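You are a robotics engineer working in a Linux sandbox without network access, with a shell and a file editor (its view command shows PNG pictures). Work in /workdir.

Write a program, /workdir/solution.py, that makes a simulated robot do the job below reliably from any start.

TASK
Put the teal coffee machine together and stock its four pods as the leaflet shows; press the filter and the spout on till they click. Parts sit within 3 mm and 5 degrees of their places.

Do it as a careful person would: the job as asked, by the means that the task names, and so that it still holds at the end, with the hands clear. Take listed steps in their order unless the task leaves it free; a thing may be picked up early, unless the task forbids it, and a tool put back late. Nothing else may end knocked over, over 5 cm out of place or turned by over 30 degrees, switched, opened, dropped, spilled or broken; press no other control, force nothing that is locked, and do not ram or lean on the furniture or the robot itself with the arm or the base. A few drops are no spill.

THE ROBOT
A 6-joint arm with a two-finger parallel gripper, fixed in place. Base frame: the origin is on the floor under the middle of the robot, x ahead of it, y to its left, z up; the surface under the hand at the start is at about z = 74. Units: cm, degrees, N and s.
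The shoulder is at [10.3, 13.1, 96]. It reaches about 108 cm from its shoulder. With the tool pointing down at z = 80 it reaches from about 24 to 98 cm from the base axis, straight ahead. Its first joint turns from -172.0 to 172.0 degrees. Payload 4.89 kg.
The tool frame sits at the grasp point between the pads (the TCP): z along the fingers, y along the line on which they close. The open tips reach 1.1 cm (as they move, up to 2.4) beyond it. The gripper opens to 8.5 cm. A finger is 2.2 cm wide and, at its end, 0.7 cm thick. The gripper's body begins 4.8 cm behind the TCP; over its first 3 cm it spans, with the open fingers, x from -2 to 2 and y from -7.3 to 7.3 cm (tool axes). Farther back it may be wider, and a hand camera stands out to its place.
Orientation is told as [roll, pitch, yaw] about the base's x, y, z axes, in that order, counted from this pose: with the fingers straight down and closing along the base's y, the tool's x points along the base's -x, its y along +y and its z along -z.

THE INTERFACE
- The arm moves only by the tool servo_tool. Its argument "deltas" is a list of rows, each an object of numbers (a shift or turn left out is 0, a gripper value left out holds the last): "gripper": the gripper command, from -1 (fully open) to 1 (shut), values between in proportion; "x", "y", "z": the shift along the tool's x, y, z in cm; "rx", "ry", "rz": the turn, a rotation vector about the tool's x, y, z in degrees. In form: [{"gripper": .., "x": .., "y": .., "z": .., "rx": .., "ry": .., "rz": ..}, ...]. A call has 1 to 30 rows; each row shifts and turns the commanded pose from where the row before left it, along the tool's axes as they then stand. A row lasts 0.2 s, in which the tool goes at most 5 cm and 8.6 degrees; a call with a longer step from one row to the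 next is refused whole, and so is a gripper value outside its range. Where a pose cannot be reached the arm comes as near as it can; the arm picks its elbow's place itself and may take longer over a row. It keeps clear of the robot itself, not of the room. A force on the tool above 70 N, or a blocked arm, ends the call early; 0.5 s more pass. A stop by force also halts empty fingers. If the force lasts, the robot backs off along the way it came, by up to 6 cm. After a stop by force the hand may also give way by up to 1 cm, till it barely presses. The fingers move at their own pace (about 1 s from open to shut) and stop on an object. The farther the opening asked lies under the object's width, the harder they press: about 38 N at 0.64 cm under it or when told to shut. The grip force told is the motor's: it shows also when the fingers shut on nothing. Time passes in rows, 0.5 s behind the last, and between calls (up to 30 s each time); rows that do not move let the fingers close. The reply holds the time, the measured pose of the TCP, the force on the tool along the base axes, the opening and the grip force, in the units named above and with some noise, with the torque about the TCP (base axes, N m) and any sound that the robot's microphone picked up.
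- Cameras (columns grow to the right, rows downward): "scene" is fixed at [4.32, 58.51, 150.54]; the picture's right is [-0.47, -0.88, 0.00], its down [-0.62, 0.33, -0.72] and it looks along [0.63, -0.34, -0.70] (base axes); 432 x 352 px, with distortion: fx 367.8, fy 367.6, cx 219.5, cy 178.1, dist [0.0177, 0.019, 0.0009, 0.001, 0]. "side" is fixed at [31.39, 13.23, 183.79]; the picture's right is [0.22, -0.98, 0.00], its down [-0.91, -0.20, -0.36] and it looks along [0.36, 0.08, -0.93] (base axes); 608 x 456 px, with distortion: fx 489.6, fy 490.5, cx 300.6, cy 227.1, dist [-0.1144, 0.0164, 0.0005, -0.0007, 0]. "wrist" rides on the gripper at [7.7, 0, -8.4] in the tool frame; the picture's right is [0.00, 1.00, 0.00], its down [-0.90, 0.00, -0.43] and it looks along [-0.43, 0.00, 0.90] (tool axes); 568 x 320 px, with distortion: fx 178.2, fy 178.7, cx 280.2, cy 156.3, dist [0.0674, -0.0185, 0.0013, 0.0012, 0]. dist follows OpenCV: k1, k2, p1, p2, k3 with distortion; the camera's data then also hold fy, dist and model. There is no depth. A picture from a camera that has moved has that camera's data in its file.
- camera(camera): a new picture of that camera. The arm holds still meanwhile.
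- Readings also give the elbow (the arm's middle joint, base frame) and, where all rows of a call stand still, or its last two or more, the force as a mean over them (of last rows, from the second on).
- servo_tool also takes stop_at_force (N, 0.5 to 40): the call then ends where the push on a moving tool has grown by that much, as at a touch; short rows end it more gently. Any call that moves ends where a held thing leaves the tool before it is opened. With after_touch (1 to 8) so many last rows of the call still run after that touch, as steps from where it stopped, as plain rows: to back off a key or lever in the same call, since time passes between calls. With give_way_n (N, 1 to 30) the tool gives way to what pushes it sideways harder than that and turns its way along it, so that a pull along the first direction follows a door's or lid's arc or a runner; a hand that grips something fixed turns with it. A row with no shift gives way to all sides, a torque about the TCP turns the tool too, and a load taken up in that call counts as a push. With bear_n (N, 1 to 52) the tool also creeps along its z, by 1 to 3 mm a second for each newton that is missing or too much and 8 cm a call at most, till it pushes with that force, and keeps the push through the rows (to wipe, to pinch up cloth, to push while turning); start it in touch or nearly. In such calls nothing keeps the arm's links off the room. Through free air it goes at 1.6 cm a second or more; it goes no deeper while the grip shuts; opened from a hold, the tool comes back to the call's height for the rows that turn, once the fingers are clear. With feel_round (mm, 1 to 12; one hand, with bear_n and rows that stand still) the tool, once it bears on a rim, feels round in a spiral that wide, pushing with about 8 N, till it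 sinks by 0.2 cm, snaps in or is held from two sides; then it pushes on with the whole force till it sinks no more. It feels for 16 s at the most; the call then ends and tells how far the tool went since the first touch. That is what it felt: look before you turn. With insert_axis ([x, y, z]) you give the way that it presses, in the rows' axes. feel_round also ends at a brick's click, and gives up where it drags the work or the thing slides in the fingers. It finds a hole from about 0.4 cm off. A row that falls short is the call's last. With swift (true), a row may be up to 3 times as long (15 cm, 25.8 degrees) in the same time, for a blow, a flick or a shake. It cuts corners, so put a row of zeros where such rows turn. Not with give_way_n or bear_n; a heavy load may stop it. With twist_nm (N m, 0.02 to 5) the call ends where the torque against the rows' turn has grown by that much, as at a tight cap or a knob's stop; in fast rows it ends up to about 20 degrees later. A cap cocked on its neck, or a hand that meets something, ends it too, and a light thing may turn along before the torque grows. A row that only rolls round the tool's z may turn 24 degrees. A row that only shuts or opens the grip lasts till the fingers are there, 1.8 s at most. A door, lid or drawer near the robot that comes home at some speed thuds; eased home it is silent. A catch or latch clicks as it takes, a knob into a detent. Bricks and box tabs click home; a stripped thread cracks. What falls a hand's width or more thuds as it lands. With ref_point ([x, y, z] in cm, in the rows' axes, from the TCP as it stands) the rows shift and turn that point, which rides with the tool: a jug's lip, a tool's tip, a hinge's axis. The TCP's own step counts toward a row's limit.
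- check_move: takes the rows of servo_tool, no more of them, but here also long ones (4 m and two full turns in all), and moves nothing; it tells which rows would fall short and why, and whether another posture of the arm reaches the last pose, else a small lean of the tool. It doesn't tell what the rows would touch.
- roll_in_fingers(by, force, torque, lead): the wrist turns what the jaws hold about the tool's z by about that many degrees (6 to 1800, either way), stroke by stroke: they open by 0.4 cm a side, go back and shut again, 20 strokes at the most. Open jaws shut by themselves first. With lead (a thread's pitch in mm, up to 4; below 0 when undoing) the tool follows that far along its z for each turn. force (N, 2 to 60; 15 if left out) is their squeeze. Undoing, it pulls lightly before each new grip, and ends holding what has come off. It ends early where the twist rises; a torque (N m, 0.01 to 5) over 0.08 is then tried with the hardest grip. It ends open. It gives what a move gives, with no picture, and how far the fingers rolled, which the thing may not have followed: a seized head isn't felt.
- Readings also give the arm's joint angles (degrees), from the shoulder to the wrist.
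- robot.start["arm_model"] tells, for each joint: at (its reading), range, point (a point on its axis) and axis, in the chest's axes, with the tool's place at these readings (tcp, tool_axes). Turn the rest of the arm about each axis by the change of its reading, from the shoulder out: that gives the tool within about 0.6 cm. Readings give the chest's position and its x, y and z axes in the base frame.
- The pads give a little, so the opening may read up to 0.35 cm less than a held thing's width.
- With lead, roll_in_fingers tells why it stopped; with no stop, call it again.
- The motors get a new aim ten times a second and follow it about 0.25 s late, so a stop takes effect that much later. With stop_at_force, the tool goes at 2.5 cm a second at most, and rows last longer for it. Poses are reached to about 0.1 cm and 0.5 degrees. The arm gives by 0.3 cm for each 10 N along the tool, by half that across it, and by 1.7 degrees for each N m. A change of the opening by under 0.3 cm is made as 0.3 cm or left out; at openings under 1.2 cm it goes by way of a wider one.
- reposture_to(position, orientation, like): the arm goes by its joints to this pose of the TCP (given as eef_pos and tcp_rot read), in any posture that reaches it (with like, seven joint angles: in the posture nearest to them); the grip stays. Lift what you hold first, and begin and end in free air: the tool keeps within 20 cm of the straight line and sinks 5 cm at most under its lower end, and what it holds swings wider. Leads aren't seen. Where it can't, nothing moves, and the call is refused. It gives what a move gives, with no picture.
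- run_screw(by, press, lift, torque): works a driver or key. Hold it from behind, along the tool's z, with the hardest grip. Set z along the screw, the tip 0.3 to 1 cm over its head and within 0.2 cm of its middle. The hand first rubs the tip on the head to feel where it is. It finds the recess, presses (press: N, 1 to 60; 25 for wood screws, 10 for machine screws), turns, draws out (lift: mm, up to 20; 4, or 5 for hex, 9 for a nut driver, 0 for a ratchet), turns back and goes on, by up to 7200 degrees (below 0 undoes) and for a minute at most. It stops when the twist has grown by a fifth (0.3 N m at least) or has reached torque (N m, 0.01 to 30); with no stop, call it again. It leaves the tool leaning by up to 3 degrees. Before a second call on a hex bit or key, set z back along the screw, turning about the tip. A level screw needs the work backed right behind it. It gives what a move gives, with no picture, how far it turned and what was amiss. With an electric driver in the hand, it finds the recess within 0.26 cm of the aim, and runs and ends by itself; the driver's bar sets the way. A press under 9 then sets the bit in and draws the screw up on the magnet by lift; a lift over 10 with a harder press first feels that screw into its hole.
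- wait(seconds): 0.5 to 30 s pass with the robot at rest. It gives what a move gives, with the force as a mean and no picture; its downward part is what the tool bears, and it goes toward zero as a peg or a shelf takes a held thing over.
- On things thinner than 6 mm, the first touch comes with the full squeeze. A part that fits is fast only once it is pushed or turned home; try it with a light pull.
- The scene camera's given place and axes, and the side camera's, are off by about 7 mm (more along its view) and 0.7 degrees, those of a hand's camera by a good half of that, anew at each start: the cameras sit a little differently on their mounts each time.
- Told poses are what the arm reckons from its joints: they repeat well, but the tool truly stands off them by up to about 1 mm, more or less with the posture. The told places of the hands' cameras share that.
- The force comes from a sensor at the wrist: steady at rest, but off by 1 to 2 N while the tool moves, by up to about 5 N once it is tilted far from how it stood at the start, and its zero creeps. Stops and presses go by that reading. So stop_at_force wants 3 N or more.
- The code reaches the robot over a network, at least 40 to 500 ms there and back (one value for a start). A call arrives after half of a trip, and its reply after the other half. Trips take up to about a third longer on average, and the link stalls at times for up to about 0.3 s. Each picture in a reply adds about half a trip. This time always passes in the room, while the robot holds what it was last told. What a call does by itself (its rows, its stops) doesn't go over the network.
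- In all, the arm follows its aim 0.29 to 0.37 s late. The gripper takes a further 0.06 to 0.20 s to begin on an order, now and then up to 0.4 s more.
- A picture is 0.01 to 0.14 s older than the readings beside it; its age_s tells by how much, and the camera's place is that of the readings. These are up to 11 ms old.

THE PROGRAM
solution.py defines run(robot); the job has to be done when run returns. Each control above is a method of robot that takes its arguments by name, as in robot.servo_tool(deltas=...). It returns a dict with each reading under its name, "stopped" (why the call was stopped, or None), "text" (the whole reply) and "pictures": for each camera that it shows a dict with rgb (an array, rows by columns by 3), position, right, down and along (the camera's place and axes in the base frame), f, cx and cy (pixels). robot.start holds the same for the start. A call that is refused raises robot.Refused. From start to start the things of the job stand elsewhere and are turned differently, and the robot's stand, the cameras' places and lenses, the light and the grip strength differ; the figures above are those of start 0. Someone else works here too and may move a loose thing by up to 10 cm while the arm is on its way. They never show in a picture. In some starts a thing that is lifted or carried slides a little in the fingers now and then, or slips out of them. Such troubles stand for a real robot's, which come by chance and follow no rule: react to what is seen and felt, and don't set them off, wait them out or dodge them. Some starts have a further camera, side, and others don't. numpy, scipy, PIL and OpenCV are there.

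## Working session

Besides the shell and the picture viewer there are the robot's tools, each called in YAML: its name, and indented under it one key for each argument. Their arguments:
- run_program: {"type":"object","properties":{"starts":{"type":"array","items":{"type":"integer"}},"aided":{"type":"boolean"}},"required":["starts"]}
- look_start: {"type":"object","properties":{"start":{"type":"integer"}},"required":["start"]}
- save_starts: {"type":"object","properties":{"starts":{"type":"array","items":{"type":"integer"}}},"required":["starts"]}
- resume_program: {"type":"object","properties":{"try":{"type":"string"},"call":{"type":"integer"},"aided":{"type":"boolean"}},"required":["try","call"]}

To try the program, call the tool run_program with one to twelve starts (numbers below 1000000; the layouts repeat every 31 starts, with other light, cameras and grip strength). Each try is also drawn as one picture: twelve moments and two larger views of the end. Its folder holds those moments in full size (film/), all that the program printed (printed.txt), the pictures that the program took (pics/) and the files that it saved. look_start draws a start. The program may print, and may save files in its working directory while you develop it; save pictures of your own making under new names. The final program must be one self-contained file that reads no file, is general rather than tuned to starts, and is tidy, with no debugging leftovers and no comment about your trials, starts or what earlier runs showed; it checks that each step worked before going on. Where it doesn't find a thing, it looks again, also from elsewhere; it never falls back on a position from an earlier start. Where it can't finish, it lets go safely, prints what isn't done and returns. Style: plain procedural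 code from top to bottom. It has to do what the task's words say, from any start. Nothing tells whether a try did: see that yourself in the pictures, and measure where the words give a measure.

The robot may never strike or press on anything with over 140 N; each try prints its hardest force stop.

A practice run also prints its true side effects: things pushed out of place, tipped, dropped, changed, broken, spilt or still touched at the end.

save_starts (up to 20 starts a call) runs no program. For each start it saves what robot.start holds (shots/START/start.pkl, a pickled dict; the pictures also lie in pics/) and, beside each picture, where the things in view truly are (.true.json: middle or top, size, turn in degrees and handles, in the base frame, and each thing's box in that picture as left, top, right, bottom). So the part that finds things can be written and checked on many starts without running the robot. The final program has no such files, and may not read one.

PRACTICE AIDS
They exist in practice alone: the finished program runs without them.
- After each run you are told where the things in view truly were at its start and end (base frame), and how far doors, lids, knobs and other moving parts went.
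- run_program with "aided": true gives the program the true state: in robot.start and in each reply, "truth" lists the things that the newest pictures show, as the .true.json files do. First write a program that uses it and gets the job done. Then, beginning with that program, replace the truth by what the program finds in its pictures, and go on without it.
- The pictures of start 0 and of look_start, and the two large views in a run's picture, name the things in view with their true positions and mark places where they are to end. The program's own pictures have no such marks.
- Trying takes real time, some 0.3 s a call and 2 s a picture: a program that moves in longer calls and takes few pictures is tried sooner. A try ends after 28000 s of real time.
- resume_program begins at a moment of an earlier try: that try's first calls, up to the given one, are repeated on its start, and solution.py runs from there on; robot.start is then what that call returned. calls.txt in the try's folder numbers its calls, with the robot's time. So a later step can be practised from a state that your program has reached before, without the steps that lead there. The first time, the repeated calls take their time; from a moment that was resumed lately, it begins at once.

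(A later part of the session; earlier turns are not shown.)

```bash
cd /workdir && cat src/50_vision.py src/55_find.py
```

```text
# ---------------------------------------------------------------- seeing the things

COLOURS = {   # ranges of hue (degrees, from -30), saturation and value
    'black': (-30, 330, 0, 1, 0, 0.33), 'grey': (-30, 330, 0, 0.27, 0.14, 0.8),
    'white': (-30, 330, 0, 0.42, 0.42, 1), 'red': (-30, 14, 0.45, 1, 0.2, 1),
    'orange': (14, 40, 0.5, 1, 0.15, 1), 'gold': (31, 60, 0.42, 1, 0.25, 1),
    'green': (80, 155, 0.3, 1, 0.12, 1), 'teal': (145, 210, 0.17, 1, 0.05, 0.7),
    'clear': (110, 235, 0.04, 0.65, 0.2, 1), 'blue': (200, 240, 0.35, 1, 0.15, 1),
    'purple': (250, 320, 0.25, 1, 0.12, 1), 'table': (10, 70, 0.06, 0.9, 0.36, 1)}


def has_colour(rgb, colour):
    hue, saturation, value = cv2.split(cv2.cvtColor(rgb.clip(0, 255) / 255, cv2.COLOR_RGB2HSV))
    channels = ((hue + 30) % 360 - 30, saturation, value)
    limits = COLOURS[colour]
    return np.all([(c >= low) & (c <= high)
                   for c, low, high in zip(channels, limits[::2], limits[1::2])], 0)


def unhidden(w, view, name, T, points):
    """Pixels of a thing's points, and which of them the view shows."""
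    pixels, shown = project(w, view, points)
    shown[shown] = ~hidden(eye_of(w, view), points[shown], {**w.where, **view.load, name: T})
    return pixels, shown


def edge_profiles(w, view, name, T, reach):
    """The picture's contrast across each visible piece of a thing's outline, in half pixels."""
    edges, camera = MODELS[name].edges, view.tool @ w.mount
    sight = apply(inverse(T), camera[:3, 3]) - edges.at
    chosen = np.nonzero((sight * edges.first).sum(1) * (sight * edges.second).sum(1) < 0)[0]
    points = apply(T, edges.at[chosen])
    pixels, shown = unhidden(w, view, name, T, points)
    chosen, points, pixels = chosen[shown], points[shown], pixels[shown]
    if len(chosen) < 4:
        return None
    tangent = project(w, view, points + 0.1 * edges.along[chosen] @ T[:3, :3].T)[0] - pixels
    weight = np.minimum(10 * length(tangent) * edges.length[chosen], 4)
    tangent = unit(tangent)
    normal = tangent[:, ::-1] * [1, -1]
    local = apply(inverse(camera), points)
    slope = np.c_[normal, -(normal * local[:, :2]).sum(1) / local[:, 2]] * view.lens[0, 0] / local[:, 2:]
    across = np.arange(-reach - 0.5, reach + 0.6, 0.5)[:, None] * normal[:, None] + pixels[:, None]
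    strips = [cv2.remap(view.image, (across + k * tangent[:, None]).astype(np.float32), None,
                        cv2.INTER_CUBIC, borderMode=cv2.BORDER_REPLICATE) for k in (-1, 0, 1)]
    strip = sum(strips) / 3
    contrast = length(strip[:, 2:] - strip[:, :-2])
    lengthwise = length(strips[2] - strips[0])[:, 1:-1] / 2
    crest = contrast / (maximum_filter1d(contrast, 7, axis=1) + 1e-6)
    return SimpleNamespace(points=points, slope=slope @ camera[:3, :3].T, weight=weight, contrast=contrast,
                           ridge=crest ** 3 * ((contrast - lengthwise - 1) / (contrast + 4)).clip(0))


def outline_in(w, views, name, T, reach):
    """The edge profiles of all views together, or None where none shows the thing."""
    parts = [vars(p) for p in (edge_profiles(w, view, name, T, reach) for view in views) if p]
    return parts and SimpleNamespace(**{k: np.concatenate([p[k] for p in parts]) for k in parts[0]})


def nearest_edges(seen):
    """For each profile, how many pixels off its edge lies and how far it is to be trusted."""
    offsets = (np.arange(seen.ridge.shape[1]) - seen.ridge.shape[1] // 2) / 2
    peak = (seen.ridge * np.exp(-offsets ** 2 / 8))[:, 1:-1].argmax(1) + 1
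    rows = np.arange(len(peak))
    a, b, c = [seen.contrast[rows, peak + k] for k in (-1, 0, 1)]
    offset = offsets[peak] + 0.25 * np.clip((c - a) / np.maximum(2 * b - a - c, 1e-3), -2, 2)
    return offset, seen.weight * seen.ridge[rows, peak] / (1 + (offset / 0.8) ** 2)


def levers(seen, centre):
    """Pixels by which each edge moves for a cm of shift and a degree of turn about a centre."""
    return np.c_[seen.slope, np.radians(np.cross(seen.points - centre, seen.slope))]


def refine(w, views, name, T, spread, frame=np.eye(3), pivot=None):
    """Fit a thing's outline to the views.  spread: the doubt in shift and turn along frame."""
    pivot = MODELS[name].centre if pivot is None else pivot
    scale = np.kron(np.eye(2), frame) * np.asarray(spread, float)
    seen = outline_in(w, views, name, T, 1)
    if not seen:
        return T
    reach = int(np.clip(2.5 * length(levers(seen, apply(T, pivot)) @ scale).max(), 3, 30))
    seen = outline_in(w, views, name, T, reach)
    effect = (2 * levers(seen, apply(T, pivot)) @ scale).astype(np.float32)
    random, best = np.random.default_rng(0), np.zeros(6)
    for width in (1.2, 0.5, 0.2):
        ridge = gaussian_filter1d(seen.ridge, 0.5 + 0.15 * reach * width, axis=1)
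        trials = best + width * random.normal(size=(500, 6)) * (np.arange(500) > 0)[:, None]
        columns = (effect @ trials.T + 2 * reach + 0.5).astype(int).clip(0, 4 * reach)
        votes = seen.weight @ np.take_along_axis(ridge, columns, 1) / seen.weight.sum()
        best = trials[(votes - 0.003 * (trials ** 2).sum(1)).argmax()]
    for _ in range(3):
        fitted = nudged(T, scale @ best, pivot)
        seen = outline_in(w, views, name, fitted, 3)
        if not seen:
            return T
        offset, trust = nearest_edges(seen)
        effect = levers(seen, apply(fitted, pivot)) @ scale
        weighted = 0.25 * effect.T * trust
        best = best + np.linalg.solve(weighted @ effect + np.eye(6), weighted @ offset - best)
    return nudged(T, scale @ best, pivot)


def likeness(w, views, name, T):
    """How well the views bear out a thing at a pose: 0 to 1, and how many pixels of outline show."""
    seen = outline_in(w, views, name, T, 3)
    if not seen:
        return 0.0, 0.0
    edges = np.average(seen.ridge[:, 5:8].max(1), weights=seen.weight)
    skin, right = MODELS[name].skin, [np.ones(1)]
    points, normals = apply(T, skin.at), skin.normal @ T[:3, :3].T
    for view in views:
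        pixels, shown = unhidden(w, view, name, T, points)
        shown &= (unit(eye_of(w, view) - points) * normals).sum(1) > 0.4
        for colour in set(skin.colour[shown]) & set(COLOURS):
            right.append(has_colour(sample(view.image, pixels[None, shown & (skin.colour == colour)]), colour)[0])
    return edges * min(1.0, 0.2 + np.concatenate(right).mean()), seen.weight.sum()


@lru_cache(None)
def resting_poses(name):
    """The ways a thing can rest on a level surface at z = 0, the most upright first."""
    thing = MODELS[name]
    if name == 'leaflet':
        return [LEAFLET_LEAN]
    hull = ConvexHull(thing.corners)
    found = []
    for plane in sorted(np.unique(hull.equations.round(4), axis=0).tolist(), key=lambda p: p[2]):
        down = unit(plane[:3])
        T = pose(-plane[3] * Z - swing(down, -Z) @ thing.centre * [1, 1, 0], swing(down, -Z))
        corners = apply(T, thing.corners)
        feet = corners[corners[:, 2] < 0.06, :2] - apply(T, thing.balance)[:2]
        steady = ConvexHull(feet, qhull_options='QJ').equations[:, 2].max() < -0.05
        alike = [(spins(thing.turns)[:, :3, :3] @ -other[2, :3] @ down).max() > 0.97 for other in found]
        if steady and not any(alike):
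            found.append(T)
    return found + [pose(STAND * Z)] * (name == 'spout')


@lru_cache(None)
def top_view(name, index):
    """Edge points with their heading, and coloured points, of a resting thing from above."""
    thing, T = MODELS[name], resting_poses(name)[index]
    edges, skin, up = thing.edges, thing.skin, T[2, :3]
    first, second = edges.first @ up, edges.second @ up
    rim = (np.maximum(first, second) > 0.15) & (np.minimum(first, second) <= 0.15)
    rim &= (np.abs(edges.along @ up) < 0.9) & ~hidden(500 * Z, apply(T, edges.at), {name: T})
    total = np.cumsum(edges.length * rim)
    count = int(min(10 + 12 * thing.radius, 200))
    chosen = np.searchsorted(total, (np.arange(count) + 0.5) * total[-1] / count)
    along = edges.along[chosen] @ T[:3, :3].T
    top = (skin.normal @ up > 0.4) & np.isin(skin.colour, list(COLOURS))
    top = np.nonzero(top & ~hidden(500 * Z, apply(T, skin.at), {name: T}))[0]
    alike = [top[skin.colour[top] == colour] for colour in set(skin.colour[top])]
    patches = [(apply(T, skin.at[group[::len(group) // 16 + 1]]), skin.colour[group[0]]) for group in alike]
    return apply(T, edges.at[chosen]), np.degrees(np.arctan2(along[:, 1], along[:, 0])), patches


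def flat_pictures(w, views, centre, half, cell, height):
    """The views laid on a level square round centre, each with the trust due to its cells."""
    steps = np.arange(-half, half + 1) * cell
    grid = np.stack(np.broadcast_arrays(centre[0] + steps, centre[1] + steps[:, None], height), -1)
    images, trusts = [], []
    for view in views:
        pixels, shown = project(w, view, grid)
        sight = eye_of(w, view) - grid
        images.append(sample(view.image, pixels))
        trusts.append(shown * sight[..., 2].clip(0) ** 4 / length(sight) ** 6)
    trusts = np.array(trusts, np.float32)
    return images, trusts / (trusts.sum(0) + 1e-9)


def edge_field(image):
    """Edge strength and direction as complex numbers whose angle is twice the edge's heading."""
    gx, gy = cv2.Sobel(image, -1, 1, 0, scale=1 / 8), cv2.Sobel(image, -1, 0, 1, scale=1 / 8)
    field = (gy * gy - gx * gx).sum(-1) - 2j * (gx * gy).sum(-1)
    return field / (np.abs(field) + 8 * np.sqrt(np.abs(field)) + 16)


def candidates(w, views, names, centre, radius, fallen=False, floor=TABLE + TRAY / 2):
    """Likely poses of things resting within radius of centre: (score, name, pose), best first."""
    size = max(MODELS[name].radius for name in names)
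    cell = max(0.3, size / 30)
    inner, border = int(radius / cell), int(1.5 * size / cell) + 2

    @lru_cache(None)
    def level(k):
        images, trusts = flat_pictures(w, views, centre, inner + border, cell, floor + 2 * cell * k)
        return images, trusts, sum(edge_field(image) * t for image, t in zip(images, trusts))

    @lru_cache(None)
    def layer(k, cue):
        images, trusts, field = level(k)
        if cue in COLOURS:
            return sum(has_colour(image, cue) * t for image, t in zip(images, trusts))
        facing = (field * np.exp(-2j * np.radians(15 * cue))).real.astype(np.float32)
        return cv2.GaussianBlur(facing, (0, 0), 0.6)

    def mean_over(points, cues):
        total = np.zeros((2 * inner + 1, 2 * inner + 1), np.float32)
        for (x, y, k), cue in zip(np.rint(points / [cell, cell, 2 * cell]).astype(int).tolist(), cues):
            total += layer(k, cue)[border + y:border + y + len(total), border + x:border + x + len(total)]
        return total / len(points)

    found = []
    for name in names:
        thing = MODELS[name]
        for index, rest in enumerate(resting_poses(name)[:None if fallen or name in TOPPLY else 1]):
            points, headings, patches = top_view(name, index)
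            period = 360 / thing.turns if abs(rest[2, 2]) > 0.999 else 360
            yaws = np.arange(0, period, 15 if period == 15 else min(130 * cell / thing.radius, 15))
            scores = []
            for yaw, spin in zip(yaws, turn(Z, yaws)):
                score = mean_over(points @ spin.T, (np.rint((headings + yaw) / 15).astype(int) % 12).tolist())
                for spots, colour in patches:
                    share = mean_over(spots @ spin.T, [colour] * len(spots))
                    score *= (0.1 + 0.9 * share) ** (0.75 / len(patches))
                scores.append(score)
            score, best_yaw = np.max(scores, 0), yaws[np.argmax(scores, 0)]
            for _ in range(3):
                y, x = np.unravel_index(score.argmax(), score.shape)
                at = [centre[0] + (x - inner) * cell, centre[1] + (y - inner) * cell, floor]
                found.append((score[y, x] * (1 if rest[2, 2] > 0.9 else 0.55), name, pose(at, turn(Z, best_yaw[y, x])) @ rest))
                cv2.circle(score, (int(x), int(y)), 6, -1, -1)
    return sorted(found, key=lambda item: -item[0])


def calibrate(w, views, names):
    """Fit the camera's seat on the hand, so that all views agree on where the things are."""
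    scale = np.r_[0.4, 0.4, 0.8, 0.5, 0.5, 0.5, np.tile([1, 1, 0.3, 0.3, 0.3, 3], len(names))]
    total = np.zeros(len(scale))
    for first in (True, False, False, False):
        normal, pull = np.eye(len(scale)), -total
        for k, name in enumerate(names, 1):
            T = w.where[name]
            for view in views:
                own = T
                if first and name == 'machine':
                    own = refine(w, [view], name, T, [0.5, 0.5, 0.4, 0.7, 0.7, 1])
                seen = edge_profiles(w, view, name, own, 3)
                if seen:
                    offset, trust = nearest_edges(seen)
                    offset += (seen.slope * (seen.points - apply(T @ inverse(own), seen.points))).sum(1)
                    camera = view.tool @ w.mount
                    effect = np.zeros((len(offset), len(scale)))
                    effect[:, :6] = -levers(seen, camera[:3, 3]) @ np.kron(np.eye(2), camera[:3, :3])
                    effect[:, 6 * k:6 * k + 6] = levers(seen, T[:3, 3])
                    weighted = 0.25 * (effect * scale).T * trust
                    normal, pull = normal + weighted @ effect * scale, pull + weighted @ offset
        step = np.linalg.solve(normal, pull)
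        total = total + step
        steps = (scale * step).reshape(-1, 6)
        w.mount = w.mount @ nudged(np.eye(4), steps[0])
        w.where.update({name: nudged(w.where[name], step) for name, step in zip(names, steps[1:])})


def overlap(name, T, other, place):
    """How deep two things at these poses would reach into each other."""
    return max(-distance_to(solid, apply(inverse(A) @ B, MODELS[b].skin.at)).min()
               for a, A, b, B in ((name, T, other, place), (other, place, name, T))
               for solid in MODELS[a].blocks)


def matches(w, views, names, centre, radius, fallen=False, floor=TABLE + TRAY / 2):
    """The things' likely poses near centre, fitted to the views: (merit, name, pose)."""
    found, tried = [], dict.fromkeys(names, 0)
    for score, name, T in candidates(w, views, names, centre, radius, fallen, floor):
        tried[name] += 1
        if score > 0.1 and tried[name] <= 6:
            size, lean = max(0.3, MODELS[name].radius / 20), 4 if fallen or name == 'spout' else 0.7
            spread = [size, size, 0.2 + lean / 30, lean, lean, min(4, 40 / MODELS[name].radius)]
            T = refine(w, views, name, T, spread)
            found.append((likeness(w, views, name, T)[0] * np.sqrt(score), name, T))
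    return found


def note_place(w, name, T):
    """Keep where a thing is.  What is seated on the machine goes with the machine."""
    w.where[name] = T
    if name == 'machine':
        w.where.update({part: T @ place for part, place in w.seated.items()})


def has_room(w, name, T):
    """Whether a thing can be at a pose without reaching into another."""
    return all(overlap(name, T, other, place) < 0.35 for other, place in w.where.items()
               if other != name and not (name == 'machine' and other in w.seated)
               and length(place[:3, 3] - T[:3, 3]) < 2 * (MODELS[name].radius + MODELS[other].radius))


def adopt(w, found, least):
    """Take the best matches first, each thing once, and none where another thing is."""
    taken = []
    for merit, name, T in sorted(found, key=lambda item: -item[0]):
        if merit > least and name not in taken and has_room(w, name, T):
            note_place(w, name, T)
            taken.append(name)
    return taken


def table_spots(w, step, inset):
    """A grid of points on the table."""
    xs, ys = [np.arange(low + inset, high - inset + 0.1, step) for low, high in TABLE_TOP]
    return apply(bench(w), [(x, y, 0) for x in xs for y in ys]) * [1, 1, 0] + TABLE * Z


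def sightings(w, views, name, centre, radius):
    """Where near centre the views suggest that a thing rests, on the table or on the machine."""
    if name == 'machine':
        return matches(w, views, [name], centre, radius, floor=TABLE)
    found = matches(w, views, [name], centre, radius, fallen=True)
    if length((centre - w.where['machine'][:3, 3])[:2]) < radius + 18:
        found += matches(w, views, [name], centre, radius, True, TABLE + PLATE + 0.2)
    return found


def search(w, name, near, everywhere=True):
    """Look for a thing round a point, then all over the table.  Returns the views that show it."""
    thing, spots = MODELS[name], table_spots(w, 17, 8)
    spots = spots[np.argsort(length(spots - near))] if everywhere else []
    seen, checked, doubtful = [], [], []
    for spot in [near * [1, 1, 0] + TABLE * Z, *spots]:
        seen += look_round(w, spot + 3 * Z, 24 + thing.radius, [85] if seen else [85, 60])
        for merit, _, T in sorted(sightings(w, seen[-4:], name, spot, 18), key=lambda item: -item[0])[:2]:
            centre = apply(T, thing.centre)
            if merit > 0.07 and has_room(w, name, T) and all(length(centre - c) > 3 for c in checked):
                checked.append(centre)
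                views = look_round(w, centre, 16 + 1.2 * thing.radius, [80, 55, 55])
                found = sightings(w, views, name, centre, 5) if views else []
                if adopt(w, found, 0.25):
                    return views
                doubtful += [(item, views) for item in found]
    for item, views in sorted(doubtful, key=lambda pair: -pair[0][0]):
        if adopt(w, [item], 0.13):
            return views
    return None


def review(w, view, skip=()):
    """Find again whatever this view shows to have left its place."""
    for name in [name for name in w.where if name not in w.seated and name not in skip]:
        thing, T = MODELS[name], w.where[name]
        shown = unhidden(w, view, name, T, apply(T, thing.skin.at))[1].mean()
        if shown > 0.2 and length(eye_of(w, view) - T[:3, 3]) < 30 + thing.radius:
            fitted = refine(w, [view], name, T, [0.15, 0.15, 0.1, 0.2, 0.2, 1])
            if likeness(w, [view], name, fitted)[0] < 0.2:
                search(w, name, apply(T, thing.centre), everywhere=False)


def survey(w):
    """Find the machine and the leaflet, calibrate the camera on the machine, and find the parts."""
    views = []
    for bearings in ((-38, 0, 38), (76, 19, -19, -76)):
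        for bearing in bearings:
            if travel(w, pose(rotation=turn(Z, bearing)) @ pose((52, 0, TABLE + 36), turn(Y, -20) @ DOWNWARD)):
                views.append(look(w))
        for name in ('machine', 'leaflet'):
            adopt(w, matches(w, views, [name], (55, 0), 70, floor=TABLE), 0.2)
        if len(w.where) == 2:
            break
    else:
        raise Trouble('the machine and its leaflet were not both found')

    w.floor = TABLE + 16
    for _ in range(4):
        middle, close = apply(w.where['machine'], 4 * Z), []
        for wrist, elevation in ((-110, 60), (0, 85), (110, 60), (0, 45)):
            close.append(look_at(w, middle, 27, elevation, close, wrist=wrist, ignore=['machine']))
        adopt(w, matches(w, close, ['machine'], middle, 14, floor=TABLE), 0.1)
        told_mount = w.mount
        calibrate(w, close, ['machine'])
        if min(likeness(w, [view], 'machine', w.where['machine'])[0] for view in close) > 0.35:
            break
        w.mount = told_mount

    found, beside = [], apply(inverse(bench(w)), middle)[0]
    for side in (-1, 1):
        tray = [look_at(w, apply(bench(w), (beside + side * x, y, 4)), 26, 85)
                for x, y in ((28, -26), (28, -10), (41, -8), (41, -24))]
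        found += matches(w, tray, list(STEPS), apply(bench(w), (beside + side * 34, -18, 0)), 27)
        close += tray
    adopt(w, found, 0.11)
    calibrate(w, close, [name for name in w.where if name != 'leaflet'])
    adopt(w, matches(w, views + close, ['leaflet'], bench(w)[:3, 3], 6, floor=TABLE), 0.2)
    w.mount_doubt = 0.2
    for name in [name for name in STEPS if name not in w.where]:
        guesses = matches(w, views + close, [name], (55, 0), 70) + [(0.07, name, pose(middle))]
        if not search(w, name, max(guesses, key=lambda guess: guess[0])[2][:3, 3]):
            raise Trouble(f'the {name} was not found')
    w.floor = TABLE + TRAY
```

```bash
cd /workdir && cat src/60_plan.py
```

```text
# ---------------------------------------------------------------- choosing a grasp

PAD = 1.1           # half the width of a finger pad


def flat_face(solid, across):
    """Points in a block's middle plane over which its face towards across is flat."""
    axes = [np.linspace(-h, h, 1 + 2 * int(h / step + 0.5)) if not a and h > 0 else [0]
            for h, step, a in zip(solid.half - 0.08, (0.25, 0.25, 0.1), across)]
    points = solid.centre + np.stack(np.meshgrid(*axes), -1).reshape(-1, 3)
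    return points[distance_to(solid, points + across * solid.half) < 0.004]


def pad_places(face, across, tilts):
    """Ways to lay a pad on a face: its tip, the direction it points, and the points it covers."""
    for tilt in tilts:
        inward = turn(across, tilt) @ -(X if across[2] else Z)
        sideways = np.cross(across, inward)
        aside, ahead = face @ sideways, face @ inward
        for offset in 0.6 * np.arange(-12, 13) + aside.mean():
            under = np.abs(aside - offset) < PAD - 0.25
            for depth in (0.7, 1.0, 1.4, 1.9, 2.5) if under.any() else ():
                tip = ahead[under].min() + depth
                yield offset * sideways + tip * inward, inward, face[under & (ahead < tip - 0.15)]


def skewed(tools, degrees):
    """Tool poses turned about the upright through the middle of their pads."""
    middle = tools[..., :3, 3] + tools[..., :3, 2]
    return pose(middle) @ pose(rotation=turn(Z, degrees)) @ pose(-middle) @ tools


def own_room(thing, tools, width, opening):
    """The room between the part and the open hand, where the tips will be once it shuts."""
    balls = hand_balls(round(opening, 1))
    centres = apply(tools, balls[:, :3] + (tip_depth(width) - tip_depth(opening)) * Z)
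    return gap_to(thing.blocks, np.eye(4), centres, balls[:, 3])


@lru_cache(None)
def grasps_of(name):
    """The grasps of a part, in groups of one width: tool poses in the part's frame, and costs."""
    thing, groups = MODELS[name], []
    for solid, across, penalty in thing.holds:
        width = round(2 * solid.half @ across, 2)
        if width > WIDEST - 0.85:
            continue
        lopsided = thing.turns == 1 or solid.centre[:2].any()
        tilts = np.arange(-172.5 if lopsided else 0, 181, 7.5)
        tools, costs = [], []
        for tip, inward, patch in pad_places(flat_face(solid, across), across,
                                             [0] if across[2] and thing.turns == ROUND else tilts):
            middle = patch.mean(0)
            spread = length(patch - middle).mean()
            lever = length((middle - thing.balance) * [1, 1, 0.1])
            for y in (across, -across) if spread > 0.17 else ():
                tools.append(pose(tip - tip_depth(width) * inward + across * (solid.centre @ across),
                                  np.c_[np.cross(y, inward), y, inward]))
                costs.append(0.6 / spread + 0.35 * lever + penalty + 3 * (width > 7))
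        tools = np.array(tools)
        for skew in (0, 7, -7, 14, -14, 20, -20) if name == 'tank' and not penalty else (0,):
            opening = min(width + 1.8 + abs(skew) / 10, WIDEST)
            room = own_room(thing, skewed(tools, skew), width, opening)
            total = costs + 2 * (0.4 - room).clip(0) + abs(skew) / 3
            groups.append(SimpleNamespace(width=width, opening=opening, skew=skew,
                                          tools=tools[room > 0.2], costs=total[room > 0.2]))
    return groups


@lru_cache(None)
def landings(name):
    """Poses on a surface at z = 0 from which a part settles safely when it is let go.

    Their costs favour those that leave it upright, then those from which it has little to tip."""
    thing, poses, costs = MODELS[name], [], []
    axes = turn(Z, np.arange(0, 360, 45)) @ X
    for rest in resting_poses(name)[:-1 if name == 'spout' else None]:
        corners = apply(rest, thing.corners) - apply(rest, thing.balance)
        rolls = thing.turns == ROUND and abs(rest[2, 2]) < 0.9
        variants = spins(1 if abs(rest[2, 2]) > 0.999 else min(thing.turns, 12))
        for lean, axis in [(0, X)] + [(lean, axis) for lean in range(10, 70, 10) for axis in axes]:
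            lifts = -(turn(axis, np.arange(0, lean + 16, 5.0))[:, 2] @ corners.T).min(1)
            if lean == 0 or (np.diff(lifts) > 0).all():
                T = pose(rotation=turn(axis, lean)) @ rest
                low = apply(T, thing.corners)[:, 2].min()
                poses += list(shifted(T, -apply(T, thing.centre) * [1, 1, 0] - low * Z) @ variants)
                frail = (corners[:, 2].min() < -0.75 * thing.radius or rolls) and rest[2, 2] < 0.9
                costs += [tilt_of(rest) / 9 + lean / 8 + 8 * frail] * len(variants)
    return np.array(poses), np.array(costs)


def landing_costs(name, grasps, opening):
    """The cost of each landing for each grasp; infinite where the hand would meet the table."""
    poses, costs = landings(name)
    balls, table = hand_balls(round(opening, 1)), []
    for T, cost in zip(poses, costs):
        upward = (T @ grasps)[:, 2]
        lowest = (upward[:, :3] @ balls[:, :3].T - balls[:, 3]).min(1) + upward[:, 3]
        table.append(np.where((lowest > 0.25) & (upward[:, 2] < -0.3), cost + 5 * (1 + upward[:, 2]), np.inf))
    return np.transpose(table)


def posture_cost(tools):
    """How awkward the arm stands at tool poses; infinite where it can't take them."""
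    joints, able = joints_for(tools)
    q = np.degrees(joints)
    cost = ((1 + tools[..., 2, 2]) * 4 + np.hypot(tools[..., 0, 2], tools[..., 1, 2])
            + (25 - q[..., 2]).clip(0) / 12 + (np.abs(q[..., 5]) - 135).clip(0) / 20
            + (np.abs(q[..., 4] - 90) - 45).clip(0) / 15)
    return np.where(able, cost, np.inf)


def crowding(w, name, stops, opening, cost):
    """Add to cost for tight room at each of the stops; infinite where there is none."""
    gaps = np.where(np.isfinite(cost), 9.0, -9.0)
    for tools in stops:
        alive = gaps > 0.15
        gaps[alive] = np.minimum(gaps[alive], clearance(w, tools[alive], opening, ignore=[name]))
    return np.where(gaps > 0.15, cost + 2.5 * (1.2 - gaps).clip(0) ** 2, np.inf)


def plan_move(w, name, direct):
    """The best grasp that takes a part to its seat (direct) or else to a landing; None if none."""
    thing, rise = MODELS[name], STEPS[name].depth + 1.2
    starts = w.where[name] @ spins(thing.turns)
    places = STEPS[name].place @ spins(thing.turns)
    best = SimpleNamespace(cost=np.inf)
    for group in grasps_of(name):
        if group.costs.min() > best.cost:
            continue
        picks = skewed(starts @ group.tools[:, None], group.skew)
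        pick_cost = posture_cost(picks)
        for balked in w.balked:
            pick_cost += 3 * (angle_between(picks, balked) + 10 * length((picks - balked)[..., :3, 3]) < 25)
        puts = w.where['machine'] @ places @ group.tools[:, None]
        release = min(group.width + 1, WIDEST)
        put_cost = posture_cost(puts) if direct else landing_costs(name, group.tools, release)
        bound = group.costs + pick_cost.min(1) + put_cost.min(1)
        for batch in np.array_split(np.argsort(bound), 1 + pick_cost.size // 250):
            batch = batch[bound[batch] < best.cost]
            if not len(batch):
                break
            closing = tip_depth(group.width) - tip_depth(group.opening)
            a = crowding(w, name, [picks[batch] @ pose(k * Z) for k in (closing, -2, -4.5)],
                         group.opening, pick_cost[batch])
            if group.skew:
                turned = (picks[batch] @ inverse(group.tools[batch, None])).reshape(-1, 4, 4)
                room = room_for(w, apply(turned, thing.skin.at), 0.0, [name])
                a[room.reshape(a.shape) < 0.3] = np.inf
            total = group.costs[batch, None] + a.min(1, keepdims=True) + put_cost[batch]
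            if direct:
                stops = [shifted(puts[batch], k * Z) for k in (0, rise / 2, rise, rise + 3)]
                total = crowding(w, name, stops, release - 0.2, total)
            i, j = np.unravel_index(total.argmin(), total.shape)
            if total[i, j] < best.cost:
                best = SimpleNamespace(cost=total[i, j], group=group, grasp=group.tools[batch[i]],
                                       pick=picks[batch[i], a[i].argmin()], place=places[j] if direct else None)
    return best if np.isfinite(best.cost) else None


def bare_spots(w, name):
    """A few spots within easy reach where pictures show a bare surface with room for the part."""
    size = MODELS[name].radius
    spots = table_spots(w, 2, size + 4)
    room = room_for(w, (spots + 2 * Z)[:, None], size + 4, [name])
    cost = (np.abs(length((spots - SHOULDER)[:, :2]) - 60).clip(8) / 2 - room
            + length(spots - w.where.get(name, w.tool)[:3, 3]) / 8)
    centre = spots[cost.argmin()]
    views = [look_at(w, centre, 30, 85)]
    views.append(look_at(w, centre, 30, 70, views))
    images, trusts = flat_pictures(w, views, centre, 90, 0.3, TABLE)
    rough = 0.5 * (1 - trusts.sum(0))
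    for image, trust in zip(images, trusts):
        edges = np.abs(edge_field(cv2.GaussianBlur(image, (0, 0), 0.7)))
        rough += trust * (4 * (edges - 0.4).clip(0) + ~has_colour(image, 'table'))
    disc = cv2.getStructuringElement(cv2.MORPH_ELLIPSE, (2 * int((size + 2.5) / 0.3) + 1,) * 2)
    rough = cv2.filter2D(np.pad(rough, 1, constant_values=1), -1, disc / disc.sum(),
                         borderType=cv2.BORDER_REPLICATE)
    x, y = (np.rint((spots - centre)[:, :2] / 0.3).astype(int) + 91).clip(0, 182).T
    return spots[np.argsort(cost + 150 * rough[y, x])[:4]]
```

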